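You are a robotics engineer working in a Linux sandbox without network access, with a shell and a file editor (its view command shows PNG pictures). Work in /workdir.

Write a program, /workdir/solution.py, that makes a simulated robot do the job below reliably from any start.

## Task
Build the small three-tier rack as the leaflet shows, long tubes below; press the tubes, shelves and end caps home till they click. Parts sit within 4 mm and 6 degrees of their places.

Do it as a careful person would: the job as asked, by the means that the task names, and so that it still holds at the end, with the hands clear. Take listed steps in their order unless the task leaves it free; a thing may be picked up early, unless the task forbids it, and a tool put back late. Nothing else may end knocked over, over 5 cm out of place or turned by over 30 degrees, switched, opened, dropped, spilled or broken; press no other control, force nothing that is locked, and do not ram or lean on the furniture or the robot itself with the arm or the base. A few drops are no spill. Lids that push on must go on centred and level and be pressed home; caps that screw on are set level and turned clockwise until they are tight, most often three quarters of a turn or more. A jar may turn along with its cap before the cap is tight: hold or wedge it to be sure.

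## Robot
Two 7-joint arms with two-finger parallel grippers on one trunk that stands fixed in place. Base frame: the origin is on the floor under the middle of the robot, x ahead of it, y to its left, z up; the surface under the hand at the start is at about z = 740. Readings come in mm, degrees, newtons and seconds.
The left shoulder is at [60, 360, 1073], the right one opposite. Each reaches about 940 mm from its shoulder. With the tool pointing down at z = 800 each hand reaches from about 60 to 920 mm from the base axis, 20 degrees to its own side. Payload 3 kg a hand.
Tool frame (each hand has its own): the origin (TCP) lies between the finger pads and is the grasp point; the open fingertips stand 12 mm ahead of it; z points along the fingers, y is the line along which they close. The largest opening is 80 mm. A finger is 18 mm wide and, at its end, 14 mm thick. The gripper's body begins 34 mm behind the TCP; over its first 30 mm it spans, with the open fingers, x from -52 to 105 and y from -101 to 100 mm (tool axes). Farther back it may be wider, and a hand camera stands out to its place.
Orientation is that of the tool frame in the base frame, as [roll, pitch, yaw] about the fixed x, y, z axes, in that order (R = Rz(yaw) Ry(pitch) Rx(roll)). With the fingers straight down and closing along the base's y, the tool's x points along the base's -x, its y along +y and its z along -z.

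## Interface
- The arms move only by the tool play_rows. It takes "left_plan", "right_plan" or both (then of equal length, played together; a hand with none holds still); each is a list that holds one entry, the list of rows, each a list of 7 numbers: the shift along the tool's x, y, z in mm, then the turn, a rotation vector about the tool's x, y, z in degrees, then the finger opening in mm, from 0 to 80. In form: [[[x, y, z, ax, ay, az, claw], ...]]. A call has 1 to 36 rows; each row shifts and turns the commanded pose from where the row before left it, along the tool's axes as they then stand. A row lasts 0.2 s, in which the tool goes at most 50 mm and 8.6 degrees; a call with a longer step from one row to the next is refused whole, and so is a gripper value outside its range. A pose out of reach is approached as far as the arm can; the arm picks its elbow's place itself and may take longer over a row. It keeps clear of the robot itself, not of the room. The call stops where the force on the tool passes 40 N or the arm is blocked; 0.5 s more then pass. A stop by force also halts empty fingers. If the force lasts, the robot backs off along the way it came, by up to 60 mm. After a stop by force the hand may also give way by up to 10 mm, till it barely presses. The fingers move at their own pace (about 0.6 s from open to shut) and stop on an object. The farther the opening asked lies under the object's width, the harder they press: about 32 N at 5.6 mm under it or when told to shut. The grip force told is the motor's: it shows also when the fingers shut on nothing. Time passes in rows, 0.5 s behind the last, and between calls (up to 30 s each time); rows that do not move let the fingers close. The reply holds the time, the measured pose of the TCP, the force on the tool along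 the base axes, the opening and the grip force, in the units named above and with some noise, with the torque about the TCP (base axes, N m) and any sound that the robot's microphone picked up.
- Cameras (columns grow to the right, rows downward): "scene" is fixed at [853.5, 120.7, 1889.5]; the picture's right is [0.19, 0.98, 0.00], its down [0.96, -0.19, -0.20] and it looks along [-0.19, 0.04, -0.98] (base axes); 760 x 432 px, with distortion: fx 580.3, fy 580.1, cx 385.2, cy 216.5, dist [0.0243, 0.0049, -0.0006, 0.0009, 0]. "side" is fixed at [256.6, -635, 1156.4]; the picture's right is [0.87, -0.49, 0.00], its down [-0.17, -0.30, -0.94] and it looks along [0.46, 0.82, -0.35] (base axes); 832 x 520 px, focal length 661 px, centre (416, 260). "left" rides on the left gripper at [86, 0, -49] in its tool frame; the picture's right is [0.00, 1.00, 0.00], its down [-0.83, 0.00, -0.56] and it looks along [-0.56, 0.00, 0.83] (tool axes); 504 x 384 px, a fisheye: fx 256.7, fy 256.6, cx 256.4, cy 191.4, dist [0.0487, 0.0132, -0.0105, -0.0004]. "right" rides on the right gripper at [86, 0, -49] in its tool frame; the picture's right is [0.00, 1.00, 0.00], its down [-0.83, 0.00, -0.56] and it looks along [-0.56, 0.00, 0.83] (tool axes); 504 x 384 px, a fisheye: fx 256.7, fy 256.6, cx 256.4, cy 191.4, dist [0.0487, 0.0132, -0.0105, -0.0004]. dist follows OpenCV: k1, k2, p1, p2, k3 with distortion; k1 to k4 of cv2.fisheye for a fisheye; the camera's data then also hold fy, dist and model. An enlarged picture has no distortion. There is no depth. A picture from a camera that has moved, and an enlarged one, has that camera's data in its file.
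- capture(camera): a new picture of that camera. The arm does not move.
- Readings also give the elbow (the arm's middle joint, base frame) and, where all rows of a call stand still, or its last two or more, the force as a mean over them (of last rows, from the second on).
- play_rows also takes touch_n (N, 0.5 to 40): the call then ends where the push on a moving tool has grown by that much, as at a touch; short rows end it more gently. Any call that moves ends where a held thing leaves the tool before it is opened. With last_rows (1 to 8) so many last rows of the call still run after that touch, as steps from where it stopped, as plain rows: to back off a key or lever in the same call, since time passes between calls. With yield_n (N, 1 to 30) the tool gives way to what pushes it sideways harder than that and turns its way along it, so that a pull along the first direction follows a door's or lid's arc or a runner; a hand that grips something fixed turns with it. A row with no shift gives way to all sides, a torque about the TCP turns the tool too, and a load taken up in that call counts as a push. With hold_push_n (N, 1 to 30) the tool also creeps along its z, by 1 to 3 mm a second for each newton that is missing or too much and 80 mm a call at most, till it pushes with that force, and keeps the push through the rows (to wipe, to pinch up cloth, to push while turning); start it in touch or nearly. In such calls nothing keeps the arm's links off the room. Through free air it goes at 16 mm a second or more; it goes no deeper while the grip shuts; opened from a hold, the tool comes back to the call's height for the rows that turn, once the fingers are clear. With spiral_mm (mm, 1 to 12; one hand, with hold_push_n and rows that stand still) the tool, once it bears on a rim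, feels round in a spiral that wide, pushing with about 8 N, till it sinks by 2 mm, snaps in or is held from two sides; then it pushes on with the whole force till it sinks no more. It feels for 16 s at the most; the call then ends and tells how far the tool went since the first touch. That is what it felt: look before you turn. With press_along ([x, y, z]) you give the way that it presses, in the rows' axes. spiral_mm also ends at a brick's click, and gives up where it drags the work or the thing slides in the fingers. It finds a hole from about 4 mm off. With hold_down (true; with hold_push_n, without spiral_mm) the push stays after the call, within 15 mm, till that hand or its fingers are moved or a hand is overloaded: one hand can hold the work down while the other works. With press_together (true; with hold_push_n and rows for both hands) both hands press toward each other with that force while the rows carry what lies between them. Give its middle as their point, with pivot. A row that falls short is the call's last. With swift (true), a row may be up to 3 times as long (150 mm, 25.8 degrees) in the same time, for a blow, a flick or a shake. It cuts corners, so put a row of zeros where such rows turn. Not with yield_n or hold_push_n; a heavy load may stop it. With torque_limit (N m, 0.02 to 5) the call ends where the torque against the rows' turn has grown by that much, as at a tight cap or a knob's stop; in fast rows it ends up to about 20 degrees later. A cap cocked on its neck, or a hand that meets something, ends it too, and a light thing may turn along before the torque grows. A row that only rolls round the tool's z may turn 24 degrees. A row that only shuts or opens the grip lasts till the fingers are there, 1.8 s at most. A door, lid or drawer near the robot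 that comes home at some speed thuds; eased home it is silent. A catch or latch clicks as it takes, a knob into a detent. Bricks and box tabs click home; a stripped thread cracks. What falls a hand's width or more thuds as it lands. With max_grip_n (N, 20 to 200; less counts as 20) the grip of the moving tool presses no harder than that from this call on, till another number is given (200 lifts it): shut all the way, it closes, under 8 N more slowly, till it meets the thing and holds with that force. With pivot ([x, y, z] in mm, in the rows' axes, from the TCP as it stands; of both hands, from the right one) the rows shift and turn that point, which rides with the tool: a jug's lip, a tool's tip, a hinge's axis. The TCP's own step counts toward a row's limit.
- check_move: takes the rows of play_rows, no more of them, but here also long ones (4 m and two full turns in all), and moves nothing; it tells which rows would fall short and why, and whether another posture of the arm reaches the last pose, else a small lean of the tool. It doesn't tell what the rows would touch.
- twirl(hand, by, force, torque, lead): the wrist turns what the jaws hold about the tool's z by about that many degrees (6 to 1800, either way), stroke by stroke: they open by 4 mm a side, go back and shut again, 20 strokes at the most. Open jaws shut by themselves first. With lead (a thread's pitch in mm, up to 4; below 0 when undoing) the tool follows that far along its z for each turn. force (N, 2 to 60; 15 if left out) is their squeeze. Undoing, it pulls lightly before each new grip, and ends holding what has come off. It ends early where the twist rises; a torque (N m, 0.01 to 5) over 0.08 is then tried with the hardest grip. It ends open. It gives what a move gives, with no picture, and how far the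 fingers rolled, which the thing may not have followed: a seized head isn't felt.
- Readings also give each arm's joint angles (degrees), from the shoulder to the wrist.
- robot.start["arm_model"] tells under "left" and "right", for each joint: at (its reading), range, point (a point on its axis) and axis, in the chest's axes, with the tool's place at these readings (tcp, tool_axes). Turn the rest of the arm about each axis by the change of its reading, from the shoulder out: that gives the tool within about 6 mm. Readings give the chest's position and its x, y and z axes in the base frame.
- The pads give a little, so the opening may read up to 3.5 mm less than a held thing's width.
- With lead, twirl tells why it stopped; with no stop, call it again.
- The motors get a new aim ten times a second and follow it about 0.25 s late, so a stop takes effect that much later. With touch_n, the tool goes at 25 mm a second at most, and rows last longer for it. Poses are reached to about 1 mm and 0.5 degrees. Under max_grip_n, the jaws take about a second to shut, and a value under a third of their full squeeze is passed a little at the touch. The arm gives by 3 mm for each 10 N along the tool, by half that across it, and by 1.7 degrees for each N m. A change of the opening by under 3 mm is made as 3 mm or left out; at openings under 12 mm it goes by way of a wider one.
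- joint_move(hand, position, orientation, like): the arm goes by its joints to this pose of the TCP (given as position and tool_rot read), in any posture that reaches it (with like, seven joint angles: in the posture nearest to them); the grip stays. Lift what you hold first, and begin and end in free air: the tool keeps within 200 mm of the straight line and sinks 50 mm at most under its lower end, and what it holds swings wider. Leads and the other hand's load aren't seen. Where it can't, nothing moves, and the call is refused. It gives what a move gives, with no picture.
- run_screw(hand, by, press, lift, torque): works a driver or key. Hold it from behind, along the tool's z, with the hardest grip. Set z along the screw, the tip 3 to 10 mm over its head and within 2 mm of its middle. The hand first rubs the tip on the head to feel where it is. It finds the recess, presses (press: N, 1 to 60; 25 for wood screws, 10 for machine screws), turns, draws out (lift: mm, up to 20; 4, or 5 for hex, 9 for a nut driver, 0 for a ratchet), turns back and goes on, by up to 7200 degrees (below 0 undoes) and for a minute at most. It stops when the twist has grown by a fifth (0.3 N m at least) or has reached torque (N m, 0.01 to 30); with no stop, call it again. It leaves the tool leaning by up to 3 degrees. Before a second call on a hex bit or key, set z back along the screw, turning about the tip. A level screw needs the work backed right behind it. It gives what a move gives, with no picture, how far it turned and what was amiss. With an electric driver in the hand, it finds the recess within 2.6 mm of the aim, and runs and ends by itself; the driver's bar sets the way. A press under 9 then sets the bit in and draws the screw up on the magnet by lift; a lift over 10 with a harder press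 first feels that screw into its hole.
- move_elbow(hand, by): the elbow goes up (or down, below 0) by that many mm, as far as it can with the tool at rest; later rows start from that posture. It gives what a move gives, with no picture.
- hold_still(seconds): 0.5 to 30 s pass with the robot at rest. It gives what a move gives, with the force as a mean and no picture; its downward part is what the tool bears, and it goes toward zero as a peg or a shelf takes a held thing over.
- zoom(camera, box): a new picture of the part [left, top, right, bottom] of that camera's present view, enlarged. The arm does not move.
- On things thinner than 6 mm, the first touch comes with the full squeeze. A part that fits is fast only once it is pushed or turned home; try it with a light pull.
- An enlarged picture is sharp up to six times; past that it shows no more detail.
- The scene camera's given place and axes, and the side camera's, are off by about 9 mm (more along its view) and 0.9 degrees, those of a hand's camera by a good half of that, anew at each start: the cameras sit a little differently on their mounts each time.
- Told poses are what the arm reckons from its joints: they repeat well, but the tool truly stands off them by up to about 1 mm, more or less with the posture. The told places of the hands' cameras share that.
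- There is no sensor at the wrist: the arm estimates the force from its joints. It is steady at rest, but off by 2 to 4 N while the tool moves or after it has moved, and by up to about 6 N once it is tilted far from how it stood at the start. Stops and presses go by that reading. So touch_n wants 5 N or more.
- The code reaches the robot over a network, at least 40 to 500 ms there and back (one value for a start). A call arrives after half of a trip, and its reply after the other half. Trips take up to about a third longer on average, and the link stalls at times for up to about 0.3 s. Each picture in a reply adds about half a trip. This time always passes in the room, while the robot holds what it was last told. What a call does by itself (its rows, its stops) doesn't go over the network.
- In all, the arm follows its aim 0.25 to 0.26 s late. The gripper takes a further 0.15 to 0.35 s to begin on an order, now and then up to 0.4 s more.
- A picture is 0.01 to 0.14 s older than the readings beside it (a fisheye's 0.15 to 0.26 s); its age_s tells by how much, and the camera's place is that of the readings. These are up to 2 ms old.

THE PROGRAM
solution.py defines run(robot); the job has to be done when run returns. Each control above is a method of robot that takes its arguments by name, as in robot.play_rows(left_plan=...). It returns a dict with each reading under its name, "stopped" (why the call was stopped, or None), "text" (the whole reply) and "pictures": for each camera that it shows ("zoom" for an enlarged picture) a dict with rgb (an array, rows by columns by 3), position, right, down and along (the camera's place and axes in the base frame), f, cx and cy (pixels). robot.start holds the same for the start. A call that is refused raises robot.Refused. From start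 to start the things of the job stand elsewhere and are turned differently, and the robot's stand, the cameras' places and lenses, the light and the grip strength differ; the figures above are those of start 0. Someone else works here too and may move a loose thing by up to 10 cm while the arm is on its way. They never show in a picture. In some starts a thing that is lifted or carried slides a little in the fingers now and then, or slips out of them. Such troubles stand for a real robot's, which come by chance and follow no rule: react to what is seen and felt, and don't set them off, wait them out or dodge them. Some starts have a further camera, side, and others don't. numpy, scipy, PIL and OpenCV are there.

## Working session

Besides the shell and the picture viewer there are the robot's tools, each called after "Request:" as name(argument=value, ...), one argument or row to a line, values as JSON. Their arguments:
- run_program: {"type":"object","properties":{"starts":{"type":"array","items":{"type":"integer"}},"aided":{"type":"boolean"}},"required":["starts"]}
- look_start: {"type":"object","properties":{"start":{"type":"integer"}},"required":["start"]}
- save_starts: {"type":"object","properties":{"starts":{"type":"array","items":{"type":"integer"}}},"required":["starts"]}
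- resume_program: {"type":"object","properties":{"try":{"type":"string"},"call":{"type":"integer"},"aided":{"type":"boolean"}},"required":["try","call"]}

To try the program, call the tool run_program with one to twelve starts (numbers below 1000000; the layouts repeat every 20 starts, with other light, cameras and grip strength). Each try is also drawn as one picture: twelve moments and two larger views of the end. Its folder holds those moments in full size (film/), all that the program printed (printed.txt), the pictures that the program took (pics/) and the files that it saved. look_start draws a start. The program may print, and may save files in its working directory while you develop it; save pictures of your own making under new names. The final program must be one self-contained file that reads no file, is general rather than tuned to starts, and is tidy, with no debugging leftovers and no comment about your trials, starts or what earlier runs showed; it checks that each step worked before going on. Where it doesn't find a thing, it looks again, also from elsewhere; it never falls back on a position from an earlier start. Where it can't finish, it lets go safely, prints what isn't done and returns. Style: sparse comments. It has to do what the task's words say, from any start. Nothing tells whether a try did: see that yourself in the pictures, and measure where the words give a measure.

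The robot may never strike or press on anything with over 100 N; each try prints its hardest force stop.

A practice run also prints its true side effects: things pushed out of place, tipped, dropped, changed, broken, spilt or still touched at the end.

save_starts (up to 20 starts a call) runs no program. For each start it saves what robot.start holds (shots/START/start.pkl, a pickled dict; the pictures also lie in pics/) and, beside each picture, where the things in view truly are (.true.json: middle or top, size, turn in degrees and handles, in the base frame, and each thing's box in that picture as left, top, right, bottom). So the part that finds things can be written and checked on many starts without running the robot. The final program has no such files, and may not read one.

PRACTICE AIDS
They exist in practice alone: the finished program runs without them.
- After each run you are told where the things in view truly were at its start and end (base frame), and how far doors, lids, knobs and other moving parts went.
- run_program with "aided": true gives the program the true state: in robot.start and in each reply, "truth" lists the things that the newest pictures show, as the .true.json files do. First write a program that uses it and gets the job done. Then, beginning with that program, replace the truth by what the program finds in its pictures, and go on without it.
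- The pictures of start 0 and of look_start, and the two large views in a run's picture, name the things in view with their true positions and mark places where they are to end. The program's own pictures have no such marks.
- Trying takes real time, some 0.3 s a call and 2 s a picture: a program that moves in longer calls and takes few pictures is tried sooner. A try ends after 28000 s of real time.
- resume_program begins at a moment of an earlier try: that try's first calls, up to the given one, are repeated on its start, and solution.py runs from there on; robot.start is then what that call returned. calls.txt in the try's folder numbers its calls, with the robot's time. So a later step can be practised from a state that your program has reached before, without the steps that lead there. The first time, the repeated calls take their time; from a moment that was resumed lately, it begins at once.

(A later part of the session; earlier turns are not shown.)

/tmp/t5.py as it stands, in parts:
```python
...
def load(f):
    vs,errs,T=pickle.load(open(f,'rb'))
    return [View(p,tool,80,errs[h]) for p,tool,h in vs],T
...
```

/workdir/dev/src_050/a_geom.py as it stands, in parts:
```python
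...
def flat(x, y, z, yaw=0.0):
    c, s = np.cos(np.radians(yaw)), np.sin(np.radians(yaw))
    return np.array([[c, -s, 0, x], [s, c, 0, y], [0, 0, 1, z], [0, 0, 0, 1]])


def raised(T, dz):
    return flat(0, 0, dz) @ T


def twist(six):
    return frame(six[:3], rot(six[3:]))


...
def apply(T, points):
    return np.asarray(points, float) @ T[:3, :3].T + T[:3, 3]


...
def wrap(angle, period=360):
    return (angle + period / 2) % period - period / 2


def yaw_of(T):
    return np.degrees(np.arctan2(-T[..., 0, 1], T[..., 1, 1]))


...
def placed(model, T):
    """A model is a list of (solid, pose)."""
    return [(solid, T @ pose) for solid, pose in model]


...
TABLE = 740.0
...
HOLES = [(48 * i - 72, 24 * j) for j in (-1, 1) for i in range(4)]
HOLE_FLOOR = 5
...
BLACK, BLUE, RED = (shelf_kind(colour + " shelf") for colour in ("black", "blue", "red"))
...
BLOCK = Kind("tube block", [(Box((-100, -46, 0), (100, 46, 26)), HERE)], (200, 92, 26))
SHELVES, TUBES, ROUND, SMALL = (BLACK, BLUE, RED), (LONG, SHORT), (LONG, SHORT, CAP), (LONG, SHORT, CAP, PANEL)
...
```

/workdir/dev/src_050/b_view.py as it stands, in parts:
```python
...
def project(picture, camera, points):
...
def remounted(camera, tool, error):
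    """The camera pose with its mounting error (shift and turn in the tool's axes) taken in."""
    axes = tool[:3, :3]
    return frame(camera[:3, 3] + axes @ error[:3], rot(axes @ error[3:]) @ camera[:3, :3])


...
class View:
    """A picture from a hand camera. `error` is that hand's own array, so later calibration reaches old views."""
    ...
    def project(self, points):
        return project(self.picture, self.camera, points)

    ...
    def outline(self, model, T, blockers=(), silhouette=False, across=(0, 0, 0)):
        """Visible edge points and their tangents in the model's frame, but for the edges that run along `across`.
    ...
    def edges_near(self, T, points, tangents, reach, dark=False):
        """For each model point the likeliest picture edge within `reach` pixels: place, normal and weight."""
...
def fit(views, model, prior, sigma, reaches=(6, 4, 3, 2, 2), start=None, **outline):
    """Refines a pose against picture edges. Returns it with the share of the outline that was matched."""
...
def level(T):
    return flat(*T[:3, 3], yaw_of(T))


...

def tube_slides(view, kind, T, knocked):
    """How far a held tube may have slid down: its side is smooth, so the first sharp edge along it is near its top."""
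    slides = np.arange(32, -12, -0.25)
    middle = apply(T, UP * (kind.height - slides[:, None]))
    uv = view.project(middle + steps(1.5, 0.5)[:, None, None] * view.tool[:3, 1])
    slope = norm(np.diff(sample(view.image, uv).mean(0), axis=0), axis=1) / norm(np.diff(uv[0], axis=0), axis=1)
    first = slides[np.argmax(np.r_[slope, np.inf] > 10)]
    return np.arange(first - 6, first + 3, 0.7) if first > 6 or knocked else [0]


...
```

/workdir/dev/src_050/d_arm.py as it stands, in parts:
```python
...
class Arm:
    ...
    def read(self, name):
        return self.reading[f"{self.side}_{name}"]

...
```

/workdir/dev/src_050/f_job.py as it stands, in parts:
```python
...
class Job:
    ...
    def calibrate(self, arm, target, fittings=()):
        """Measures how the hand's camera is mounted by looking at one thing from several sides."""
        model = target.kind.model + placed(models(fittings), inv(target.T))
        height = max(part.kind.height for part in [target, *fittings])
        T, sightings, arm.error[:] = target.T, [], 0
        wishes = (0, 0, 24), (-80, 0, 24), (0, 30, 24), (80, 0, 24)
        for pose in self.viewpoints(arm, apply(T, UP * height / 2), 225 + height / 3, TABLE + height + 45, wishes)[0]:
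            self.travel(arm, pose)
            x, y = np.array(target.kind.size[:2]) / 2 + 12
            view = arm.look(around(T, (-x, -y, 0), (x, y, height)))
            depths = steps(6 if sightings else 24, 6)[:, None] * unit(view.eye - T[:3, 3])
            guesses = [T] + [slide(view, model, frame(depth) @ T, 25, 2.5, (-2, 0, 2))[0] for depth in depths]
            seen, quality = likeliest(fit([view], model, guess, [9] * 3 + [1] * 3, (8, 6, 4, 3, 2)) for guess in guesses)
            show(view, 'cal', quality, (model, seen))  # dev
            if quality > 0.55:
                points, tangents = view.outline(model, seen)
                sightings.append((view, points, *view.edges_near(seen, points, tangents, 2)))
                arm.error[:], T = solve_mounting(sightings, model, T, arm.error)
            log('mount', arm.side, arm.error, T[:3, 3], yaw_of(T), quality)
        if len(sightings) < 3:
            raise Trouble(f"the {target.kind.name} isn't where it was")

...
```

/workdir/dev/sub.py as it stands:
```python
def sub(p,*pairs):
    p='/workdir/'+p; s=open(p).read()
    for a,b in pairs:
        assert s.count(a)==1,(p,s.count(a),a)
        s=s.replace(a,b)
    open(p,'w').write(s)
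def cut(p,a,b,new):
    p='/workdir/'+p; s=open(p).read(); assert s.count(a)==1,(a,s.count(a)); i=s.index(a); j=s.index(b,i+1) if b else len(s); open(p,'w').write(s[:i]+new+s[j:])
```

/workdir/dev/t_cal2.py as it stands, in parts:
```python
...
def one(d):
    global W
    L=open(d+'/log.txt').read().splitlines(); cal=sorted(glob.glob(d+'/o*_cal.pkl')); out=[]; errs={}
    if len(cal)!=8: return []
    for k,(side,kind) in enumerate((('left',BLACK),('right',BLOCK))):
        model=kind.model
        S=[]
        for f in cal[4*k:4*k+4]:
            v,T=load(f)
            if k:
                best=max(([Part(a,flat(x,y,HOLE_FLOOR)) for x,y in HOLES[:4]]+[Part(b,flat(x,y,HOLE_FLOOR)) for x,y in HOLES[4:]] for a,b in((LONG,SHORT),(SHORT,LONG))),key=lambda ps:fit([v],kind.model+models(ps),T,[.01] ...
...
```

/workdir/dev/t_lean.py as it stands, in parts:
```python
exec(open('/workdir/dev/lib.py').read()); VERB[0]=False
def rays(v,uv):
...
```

View /tmp/t.png

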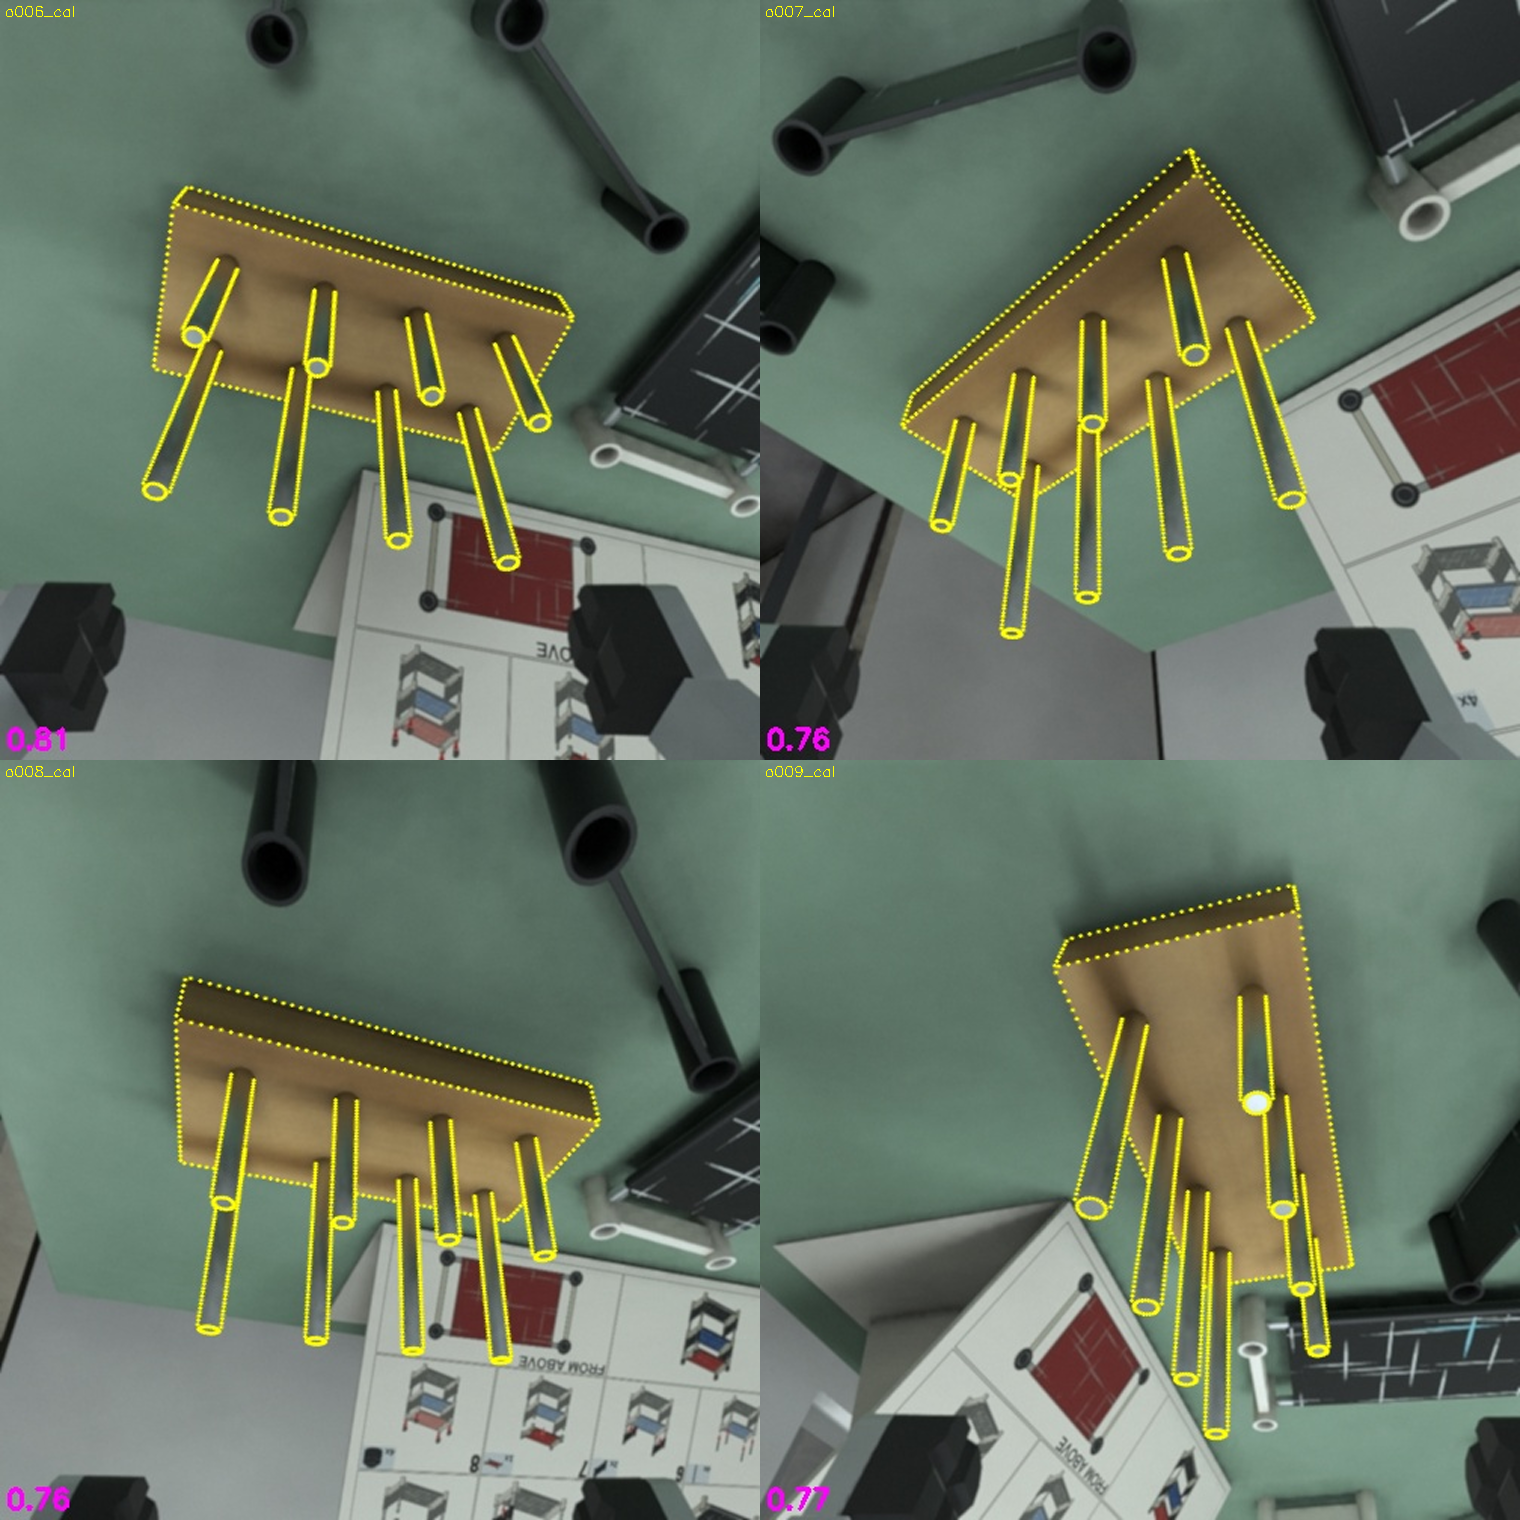

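```bash
cd /workdir && ls shots | tr '\n' ' '; ls shots/0 shots/0/pics; python3 - <<'E'
import json,glob
t=json.load(open(glob.glob('shots/0/pics/*scene.true.json')[0]))
print(json.dumps(t)[:900])
E
ls runs/*/o002_cal.pkl | tr '\n' ' '
```

```text
0 1 10 11 12 13 14 15 16 17 18 19 2 3 4 5 6 7 8 9 shots/0:
pics
start.pkl

shots/0/pics:
000_left.json
000_left.png
000_left.true.json
000_right.json
000_right.png
000_right.true.json
000_scene.json
000_scene.png
000_scene.true.json
000_side.json
000_side.png
000_side.true.json
{"time_s": 0.0, "things": [{"name": "black rack shelf", "centre": [721.0, 151.0, 759.0], "size": [228.0, 122.0, 38.0], "yaw": -2.0, "tilt": 0, "foot_top_z": [740.0, 778.0], "box": [346, 198, 427, 322]}, {"name": "stiff side panel", "centre": [493.0, -151.0, 766.0], "size": [18.0, 122.0, 52.0], "yaw": -4.0, "tilt": 0, "foot_top_z": [740.0, 792.0], "box": [181, 167, 249, 189]}, {"name": "stiff side panel", "centre": [591.0, -214.0, 766.0], "size": [18.0, 122.0, 52.0], "yaw": -118.0, "tilt": 0, "foot_top_z": [740.0, 792.0], "box": [173, 199, 210, 263]}, {"name": "stiff side panel", "centre": [682.0, -13.0, 766.0], "size": [18.0, 122.0, 52.0], "yaw": -25.0, "tilt": 0, "foot_top_z": [740.0, 792.0], "box": [267, 244, 331, 268]}, {"name": "stiff side panel", "centre": [645.0, -143.0, 766.0], "size": [18.0, 122.0, 52.0], "yaw": 96.0, "tilt": 0, "foot_top_z": [740.0, 792.0], "box": [217, 219, 245
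runs/022_start40/o002_cal.pkl runs/022_start41/o002_cal.pkl runs/022_start49/o002_cal.pkl runs/025_start40/o002_cal.pkl runs/025_start41/o002_cal.pkl runs/025_start42/o002_cal.pkl runs/025_start43/o002_cal.pkl runs/025_start45/o002_cal.pkl runs/025_start46/o002_cal.pkl runs/025_start47/o002_cal.pkl runs/025_start48/o002_cal.pkl runs/025_start49/o002_cal.pkl runs/026_start51/o002_cal.pkl runs/026_start52/o002_cal.pkl runs/026_start53/o002_cal.pkl runs/026_start54/o002_cal.pkl runs/026_start55/o002_cal.pkl runs/026_start56/o002_cal.pkl runs/026_start57/o002_cal.pkl runs/026_start58/o002_cal.pkl runs/026_start59/o002_cal.pkl runs/028_start60/o002_cal.pkl runs/028_start61/o002_cal.pkl runs/028_start68/o002_cal.pkl runs/028_start73/o002_cal.pkl runs/029_start62/o002_cal.pkl runs/029_start63/o002_cal.pkl runs/029_start64/o002_cal.pkl runs/029_start65/o002_cal.pkl runs/029_start66/o002_cal.pkl runs/029_start67/o002_cal.pkl runs/029_start69/o002_cal.pkl runs/029_start70/o002_cal.pkl runs/029_start71/o002_cal.pkl runs/029_start72/o002_cal.pkl runs/029_start74/o002_cal.pkl runs/029_start75/o002_cal.pkl runs/030_start60/o002_cal.pkl runs/030_start65/o002_cal.pkl runs/030_start71/o002_cal.pkl runs/030_start74/o002_cal.pkl runs/031_start80/o002_cal.pkl runs/031_start81/o002_cal.pkl runs/031_start82/o002_cal.pkl runs/031_start83/o002_cal.pkl runs/031_start84/o002_cal.pkl runs/031_start85/o002_cal.pkl runs/031_start86/o002_cal.pkl runs/031_start87/o002_cal.pkl runs/032_start88/o002_cal.pkl runs/032_start89/o002_cal.pkl runs/032_start90/o002_cal.pkl runs/032_start91/o002_cal.pkl runs/032_start92/o002_cal.pkl runs/032_start93/o002_cal.pkl runs/032_start94/o002_cal.pkl runs/032_start95/o002_cal.pkl runs/032_start96/o002_cal.pkl runs/032_start97/o002_cal.pkl runs/033_start100/o002_cal.pkl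 runs/033_start101/o002_cal.pkl runs/033_start102/o002_cal.pkl runs/033_start103/o002_cal.pkl runs/033_start104/o002_cal.pkl runs/033_start105/o002_cal.pkl runs/033_start106/o002_cal.pkl runs/033_start107/o002_cal.pkl runs/035_start108/o002_cal.pkl runs/035_start109/o002_cal.pkl runs/035_start110/o002_cal.pkl runs/035_start111/o002_cal.pkl runs/035_start112/o002_cal.pkl runs/035_start113/o002_cal.pkl runs/035_start114/o002_cal.pkl runs/035_start115/o002_cal.pkl runs/036_start116/o002_cal.pkl runs/036_start117/o002_cal.pkl runs/036_start118/o002_cal.pkl runs/036_start119/o002_cal.pkl runs/041_start128/o002_cal.pkl runs/041_start139/o002_cal.pkl runs/042_start140/o002_cal.pkl runs/042_start141/o002_cal.pkl runs/042_start142/o002_cal.pkl runs/042_start143/o002_cal.pkl runs/042_start144/o002_cal.pkl runs/042_start145/o002_cal.pkl runs/042_start146/o002_cal.pkl runs/042_start147/o002_cal.pkl runs/043_start148/o002_cal.pkl runs/043_start149/o002_cal.pkl runs/043_start150/o002_cal.pkl runs/043_start151/o002_cal.pkl runs/043_start152/o002_cal.pkl runs/043_start153/o002_cal.pkl runs/044_start154/o002_cal.pkl runs/044_start155/o002_cal.pkl runs/044_start156/o002_cal.pkl runs/044_start157/o002_cal.pkl runs/044_start158/o002_cal.pkl runs/044_start159/o002_cal.pkl runs/045_start154/o002_cal.pkl runs/045_start155/o002_cal.pkl runs/045_start156/o002_cal.pkl runs/045_start157/o002_cal.pkl runs/045_start158/o002_cal.pkl runs/045_start159/o002_cal.pkl runs/046_start154/o002_cal.pkl runs/046_start155/o002_cal.pkl runs/046_start156/o002_cal.pkl runs/046_start157/o002_cal.pkl runs/046_start158/o002_cal.pkl runs/046_start159/o002_cal.pkl runs/051_start180/o002_cal.pkl 
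```

```bash
cd /workdir && cat > dev/cal_sets.py <<'E'
exec(open('/workdir/dev/lib.py').read())
def truth(layout):
    things=[]
    for f in glob.glob(f'/workdir/shots/{layout}/pics/*.true.json'): things+=json.load(open(f))['things']
    b=[t for t in things if t['name'].startswith('black')][0]
    tubes=np.unique([t['centre'] for t in things if 'tube' in t['name']],axis=0)
    yaw=[t['yaw'] for t in things if 'tube' in t['name']][0]
    return b,tubes,yaw
out=[];seen=set()
for d in sorted(glob.glob('/workdir/runs/*_start*'),reverse=True):
    start=int(d.split('start')[-1]); fs=sorted(glob.glob(d+'/o*_cal.pkl'))[:8]
    if start in seen or len(fs)<8 or not fs[0].endswith('o002_cal.pkl') or not fs[7].endswith('o009_cal.pkl'): continue
    seen.add(start)
    b,tubes,tyaw=truth(start%20)
    for side,files in ('left',fs[:4]),('right',fs[4:]):
        S=[]
        for f in files:
            p,tool,err,half,Ts=pickle.load(open(f,'rb')); v=View(p,tool,80,err); T=Ts[0]
            if not S:
                if side=='left': model=BLACK.model
                else:
                    ms=[BLOCK.model+[s for k,holes in zip(kinds,(HOLES[:4],HOLES[4:])) for x,y in holes for s in placed(k.model,flat(x,y,HOLE_FLOOR))] for kinds in (TUBES,TUBES[::-1])]
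                    model=max(ms,key=lambda m:fit([v],m,T,[.01]*6,(2,))[1])
            pts,tan=v.outline(model,T); e=v.edges_near(T,pts,tan,2)
            v.picture={k:x for k,x in p.items() if k!='rgb'}; v.image=None
            S.append(({'picture':v.picture,'told':v.told,'tool':v.tool,'err':err,'T':T},pts,*e))
        if side=='left': tr=(*b['centre'][:2],b['yaw'])
        else:
            T=S[-1][0]['T']; H=np.array(HOLES,float)
            def m(x):
                P=apply(flat(x[0],x[1],0,x[2]),np.c_[H,H[:,0]*0])[:,:2]
                return np.concatenate([P[norm(P-t[:2],axis=1).argmin()]-t[:2] for t in tubes])
            tr=tuple(least_squares(m,[*T[:2,3],yaw_of(T)]).x)
        out.append((start,side,S,tr))
pickle.dump(out,open('/workdir/dev/cal_sets.pkl','wb')); print(len(out))
E
OMP_NUM_THREADS=1 python3 dev/cal_sets.py
cat > dev/t_cal.py <<'E'
exec(open('/workdir/dev/lib.py').read())
from types import SimpleNamespace as NS
sets=pickle.load(open('/workdir/dev/cal_sets.pkl','rb'))
def run(solver,verbose=False):
    R={'left':[],'right':[]}
    for start,side,S,tr in sets:
        sight=[(NS(**s[0]),*s[1:]) for s in S]
        e,T=solver(sight,None,level(S[-1][0]['T']),S[-1][0]['err'])
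        R[side].append([start,*e,*(T[:2,3]-tr[:2]),wrap(yaw_of(T)-tr[2],180)])
    for side in R:
        r=R[side]=np.array(R[side]); print(side,'mean',r[:,1:].mean(0),'\n   std',r[:,1:].std(0),'\n   max',abs(r[:,1:]).max(0))
        print('   worst',[(int(x[0]),round(x[-1],2),round(x[6],2)) for x in r[np.argsort(-abs(r[:,-1]))[:8]]])
    return R
if __name__=='__main__': run(solve_mounting)
E
OMP_NUM_THREADS=1 python3 dev/t_cal.py
```

```text
190
left mean [ 0.49 -0.01  0.12 -0.01 -0.1  -0.01 -0.2   0.04 -0.02] 
   std [4.61 2.98 5.65 0.29 0.34 0.34 0.6  0.8  0.31] 
   max [13.64  6.95 13.19  0.84  0.9   0.9   2.37  2.41  1.25]
   worst [(109, np.float64(-1.25), np.float64(0.72)), (92, np.float64(-0.66), np.float64(0.12)), (114, np.float64(0.59), np.float64(0.12)), (148, np.float64(0.58), np.float64(-0.08)), (107, np.float64(0.58), np.float64(-0.2)), (108, np.float64(0.58), np.float64(-0.01)), (67, np.float64(0.56), np.float64(0.44)), (154, np.float64(0.55), np.float64(-0.15))]
right mean [ 0.41  0.08  0.03 -0.02 -0.01  0.09 -0.02 -0.02 -0.15] 
   std [4.11 3.2  5.63 0.35 0.3  0.43 0.7  0.85 0.32] 
   max [11.59  9.93 14.03  1.01  0.83  1.8   1.69  2.18  1.76]
   worst [(180, np.float64(1.76), np.float64(-1.8)), (61, np.float64(-0.86), np.float64(0.49)), (81, np.float64(-0.68), np.float64(0.71)), (141, np.float64(0.6), np.float64(-0.22)), (69, np.float64(-0.58), np.float64(0.06)), (108, np.float64(-0.55), np.float64(0.43)), (96, np.float64(-0.54), np.float64(0.48)), (119, np.float64(-0.54), np.float64(0.59))]
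```

```bash
cd /workdir && cat > dev/t_cal2.py <<'E'
exec(open('/workdir/dev/t_cal.py').read().replace("if __name__=='__main__'","if 0"))
def make(mm,deg,ang=0.5):
    def solve_mounting(sightings, model, T, error):
        spread = np.r_[5, 5, 5, ang, ang, ang, 12, 12, 0.01, 0.05, 0.05, 3, np.tile([mm] * 3 + [deg] * 3, len(sightings))]
        T = raised(T, TABLE - T[2, 3])
        def misses(x):
            pose, offs = T @ twist(x[6:12]), x[12:].reshape(-1, 6)
            return np.concatenate(
                [((project(view.picture, view.tool@twist(off)@inv(view.tool)@remounted(view.told, view.tool, x[:6]), apply(pose, points)) - uv) * normal).sum(1)
                 * np.sqrt(weight) for (view, points, uv, normal, weight), off in zip(sightings, offs)] + [3 * x / spread])
        x = least_squares(misses, np.r_[error, np.zeros(len(spread)-6)], loss="soft_l1",x_scale=spread,ftol=1e-4).x
        OFF.append(x[12:].reshape(-1,6))
        return x[:6], level(T @ twist(x[6:12]))
    return solve_mounting
if __name__=='__main__':
  for a in eval(sys.argv[1]):
    OFF=[]; t=time.time(); print('==',a); run(make(*a)); print(np.array(OFF).std(0), time.time()-t)
    print([o for o,s in zip(OFF,sets) if s[0]==180][1])
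E
(OMP_NUM_THREADS=1 python3 dev/t_cal2.py "[(.3,.05),(.5,.1)]" > /tmp/a.txt &  OMP_NUM_THREADS=1 python3 dev/t_cal2.py "[(.5,.1,.3),(1,.2,.3)]" > /tmp/b.txt; wait); sed 's/np.float64//g' /tmp/a.txt /tmp/b.txt
```

```text
== (0.3, 0.05)
left mean [ 0.42 -0.07  0.06 -0.03 -0.08 -0.01 -0.18  0.04 -0.03] 
   std [4.62 2.95 5.64 0.29 0.34 0.3  0.59 0.79 0.31] 
   max [13.57  6.91 13.01  0.82  0.88  0.76  2.34  2.37  0.78]
   worst [(109, (-0.78), (0.27)), (45, (-0.72), (0.53)), (108, (0.69), (-0.13)), (88, (0.6), (0.07)), (74, (0.58), (-0.05)), (69, (-0.54), (0.52)), (114, (0.54), (0.17)), (48, (0.51), (-0.62))]
right mean [ 0.41 -0.    0.08 -0.01 -0.02  0.03  0.04  0.   -0.08] 
   std [4.11 3.13 5.62 0.34 0.3  0.31 0.69 0.84 0.15] 
   max [11.57  8.86 14.05  0.97  0.82  0.84  1.62  2.24  0.46]
   worst [(106, (0.46), (-0.06)), (154, (-0.41), (-0.39)), (56, (-0.35), (-0.26)), (92, (-0.33), (-0.13)), (119, (-0.3), (0.38)), (65, (-0.3), (0.02)), (45, (-0.29), (-0.01)), (159, (-0.29), (0.01))]
[[0.1  0.11 0.66 0.08 0.01 0.01]
 [0.19 0.08 0.13 0.01 0.06 0.01]
 [0.19 0.28 0.27 0.01 0.02 0.01]
 [0.06 0.1  0.16 0.01 0.01 0.01]] 18.644423723220825
[[-0.21  0.06  0.   -0.01 -0.01 -0.  ]
 [ 0.04  0.03  0.24  0.01  0.01 -0.02]
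 [ 0.14 -1.29 -0.04  0.01  0.02  0.07]
 [-0.02  0.03 -0.07 -0.   -0.02 -0.  ]]
== (0.5, 0.1)
left mean [ 0.41 -0.07  0.05 -0.03 -0.08 -0.   -0.17  0.04 -0.04] 
   std [4.6  2.94 5.64 0.29 0.33 0.29 0.58 0.78 0.32] 
   max [13.55  7.06 12.98  0.82  0.87  0.76  2.22  2.34  0.79]
   worst [(45, (-0.79), (0.59)), (108, (0.7), (-0.14)), (109, (-0.69), (0.18)), (88, (0.63), (0.03)), (69, (-0.61), (0.58)), (74, (0.59), (-0.06)), (114, (0.57), (0.14)), (145, (-0.55), (-0.57))]
right mean [ 0.4  -0.03  0.09 -0.01 -0.02  0.02  0.09  0.   -0.07] 
   std [4.1  3.11 5.62 0.34 0.3  0.3  0.64 0.82 0.15] 
   max [11.52  8.53 14.02  0.97  0.82  0.82  1.34  2.13  0.47]
   worst [(106, (0.47), (-0.06)), (154, (-0.43), (-0.36)), (56, (-0.36), (-0.26)), (92, (-0.32), (-0.13)), (69, (-0.31), (-0.18)), (86, (0.3), (0.12)), (65, (-0.29), (0.01)), (159, (-0.28), (0.01))]
[[0.09 0.1  0.65 0.08 0.03 0.02]
 [0.33 0.08 0.15 0.03 0.1  0.02]
 [0.18 0.24 0.29 0.02 0.05 0.03]
 [0.06 0.09 0.19 0.04 0.03 0.02]] 20.027451276779175
[[-0.19  0.09  0.   -0.05 -0.05 -0.01]
 [ 0.09  0.05  0.11  0.06  0.06 -0.04]
 [ 0.04 -1.11 -0.16  0.01  0.04  0.18]
 [ 0.02  0.05  0.02 -0.   -0.17 -0.  ]]
== (0.5, 0.1, 0.3)
left mean [ 0.4  -0.06  0.05 -0.03 -0.08  0.   -0.17  0.04 -0.04] 
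   std [4.6  2.98 5.64 0.28 0.33 0.23 0.57 0.78 0.33] 
   max [13.54  7.4  12.97  0.79  0.87  0.69  2.21  2.34  0.81]
   worst [(95, (-0.81), (-0.28)), (45, (-0.7), (0.5)), (145, (-0.69), (-0.43)), (88, (0.65), (0.01)), (108, (0.64), (-0.07)), (114, (0.64), (0.07)), (67, (0.62), (0.35)), (94, (0.58), (0.15))]
right mean [ 0.4  -0.04  0.08 -0.02 -0.02  0.02  0.09  0.   -0.06] 
   std [4.11 3.14 5.62 0.33 0.29 0.25 0.64 0.82 0.18] 
   max [11.5   8.42 14.02  0.95  0.81  0.77  1.33  2.13  0.48]
   worst [(154, (-0.48), (-0.31)), (106, (0.45), (-0.04)), (56, (-0.44), (-0.18)), (69, (-0.38), (-0.11)), (92, (-0.37), (-0.08)), (86, (0.35), (0.07)), (60, (-0.33), (-0.1)), (94, (-0.32), (-0.42))]
[[0.09 0.1  0.65 0.09 0.03 0.02]
 [0.33 0.08 0.15 0.03 0.1  0.02]
 [0.18 0.24 0.29 0.03 0.05 0.03]
 [0.06 0.09 0.19 0.03 0.03 0.02]] 19.952834844589233
[[-0.19  0.09 -0.   -0.05 -0.06 -0.01]
 [ 0.1   0.05  0.11  0.07  0.05 -0.04]
 [ 0.03 -1.12 -0.16  0.01  0.03  0.17]
 [ 0.03  0.05  0.03 -0.   -0.19 -0.  ]]
== (1, 0.2, 0.3)
left mean [ 0.38 -0.06  0.04 -0.03 -0.07  0.01 -0.16  0.03 -0.05] 
   std [4.57 2.99 5.62 0.27 0.32 0.15 0.55 0.76 0.36] 
   max [13.51  7.79 12.92  0.77  0.85  0.54  2.    2.28  0.99]
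   worst [(95, (-0.99), (-0.1)), (145, (-0.91), (-0.21)), (67, (0.76), (0.2)), (114, (0.67), (0.04)), (88, (0.66), (0.0)), (94, (0.64), (0.08)), (87, (0.63), (0.19)), (108, (0.63), (-0.05))]
right mean [ 0.37 -0.07  0.07 -0.01 -0.01  0.01  0.13 -0.   -0.06] 
   std [4.09 3.17 5.61 0.32 0.28 0.17 0.62 0.8  0.23] 
   max [11.42  8.23 13.93  0.92  0.8   0.65  1.33  2.07  0.58]
   worst [(154, (-0.58), (-0.2)), (56, (-0.53), (-0.08)), (105, (-0.46), (-0.45)), (116, (-0.46), (-0.28)), (94, (-0.45), (-0.28)), (106, (0.45), (-0.04)), (69, (-0.43), (-0.06)), (60, (-0.41), (-0.03))]
[[0.14 0.14 0.65 0.1  0.05 0.02]
 [0.39 0.11 0.17 0.06 0.13 0.03]
 [0.23 0.26 0.29 0.06 0.08 0.05]
 [0.09 0.11 0.21 0.06 0.06 0.02]] 19.848661184310913
[[-0.1   0.12  0.04 -0.07 -0.11 -0.02]
 [ 0.17  0.16  0.06  0.13  0.06 -0.06]
 [-0.08 -1.   -0.24  0.02  0.04  0.2 ]
 [ 0.08  0.11  0.13  0.01 -0.31 -0.01]]
```

```bash
cd /workdir && python3 - <<'E'
exec(open('dev/sub.py').read())
cut('src/b_view.py','def solve_mounting','def tube_slides','''def solve_mounting(sightings, model, T, error):
    """Fits a camera's mounting error and the pose of a thing on the table that it saw from several sides.

    Each sighting has a small shift of its own, as the tool stands a little off its told pose.
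    """
    spread = np.array([5, 5, 5, 0.5, 0.5, 0.5, 12, 12, 0.01, 0.05, 0.05, 3] + [0.4] * 3 * len(sightings))
    T = raised(T, TABLE - T[2, 3])

    def misses(x):
        pose, found = T @ twist(x[6:12]), [3 * x / spread]
        for (view, points, uv, normal, weight), shift in zip(sightings, x[12:].reshape(-1, 3)):
            seen = project(view.picture, remounted(view.told, view.tool, x[:6]), apply(pose, points) + shift)
            found.append(((seen - uv) * normal).sum(1) * np.sqrt(weight))
        return np.concatenate(found)

    x = least_squares(misses, np.r_[error, np.zeros(len(spread) - 6)], loss="soft_l1").x
    return x[:6], level(T @ twist(x[6:12]))


''')
E
grep -n "model" src/b_view.py | sed -n '/solve_mounting/p'; sed -i 's/def solve_mounting(sightings, model, T, error)/def solve_mounting(sightings, T, error)/' src/b_view.py; sed -i 's/solve_mounting(sightings, model, T, arm.error)/solve_mounting(sightings, T, arm.error)/' src/f_job.py; sed -i 's/solver(sight,None,/solver(sight,/' dev/t_cal.py; time OMP_NUM_THREADS=1 python3 dev/t_cal.py | sed 's/np.float64//g'; sed -n '/^def solve_mounting/,/^def tube_slides/p' src/b_view.py
```

```text
213:def solve_mounting(sightings, model, T, error):
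left mean [ 0.42 -0.05  0.07 -0.02 -0.08 -0.01 -0.18  0.04 -0.03] 
   std [4.61 2.97 5.64 0.3  0.34 0.31 0.6  0.8  0.3 ] 
   max [13.57  6.86 13.01  0.83  0.88  0.76  2.34  2.39  0.75]
   worst [(109, (-0.75), (0.24)), (45, (-0.73), (0.54)), (108, (0.69), (-0.13)), (88, (0.58), (0.09)), (74, (0.57), (-0.03)), (69, (-0.54), (0.52)), (48, (0.52), (-0.63)), (114, (0.52), (0.2))]
right mean [ 0.4  -0.01  0.09 -0.01 -0.02  0.03  0.02  0.   -0.07] 
   std [4.11 3.14 5.62 0.34 0.3  0.32 0.69 0.85 0.14] 
   max [11.57  8.99 14.04  0.95  0.81  0.84  1.66  2.24  0.47]
   worst [(106, (0.47), (-0.07)), (154, (-0.4), (-0.41)), (56, (-0.37), (-0.25)), (119, (-0.31), (0.39)), (65, (-0.3), (0.02)), (92, (-0.3), (-0.16)), (86, (0.3), (0.11)), (45, (-0.29), (-0.02))]
def solve_mounting(sightings, T, error):
    """Fits a camera's mounting error and the pose of a thing on the table that it saw from several sides.

    Each sighting has a small shift of its own, as the tool stands a little off its told pose.
    """
    spread = np.array([5, 5, 5, 0.5, 0.5, 0.5, 12, 12, 0.01, 0.05, 0.05, 3] + [0.4] * 3 * len(sightings))
    T = raised(T, TABLE - T[2, 3])

    def misses(x):
        pose, found = T @ twist(x[6:12]), [3 * x / spread]
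        for (view, points, uv, normal, weight), shift in zip(sightings, x[12:].reshape(-1, 3)):
            seen = project(view.picture, remounted(view.told, view.tool, x[:6]), apply(pose, points) + shift)
            found.append(((seen - uv) * normal).sum(1) * np.sqrt(weight))
        return np.concatenate(found)

    x = least_squares(misses, np.r_[error, np.zeros(len(spread) - 6)], loss="soft_l1").x
    return x[:6], level(T @ twist(x[6:12]))


def tube_slides(view, kind, T, knocked):
real	0m13.938s
user	0m13.717s
sys	0m0.215s
```

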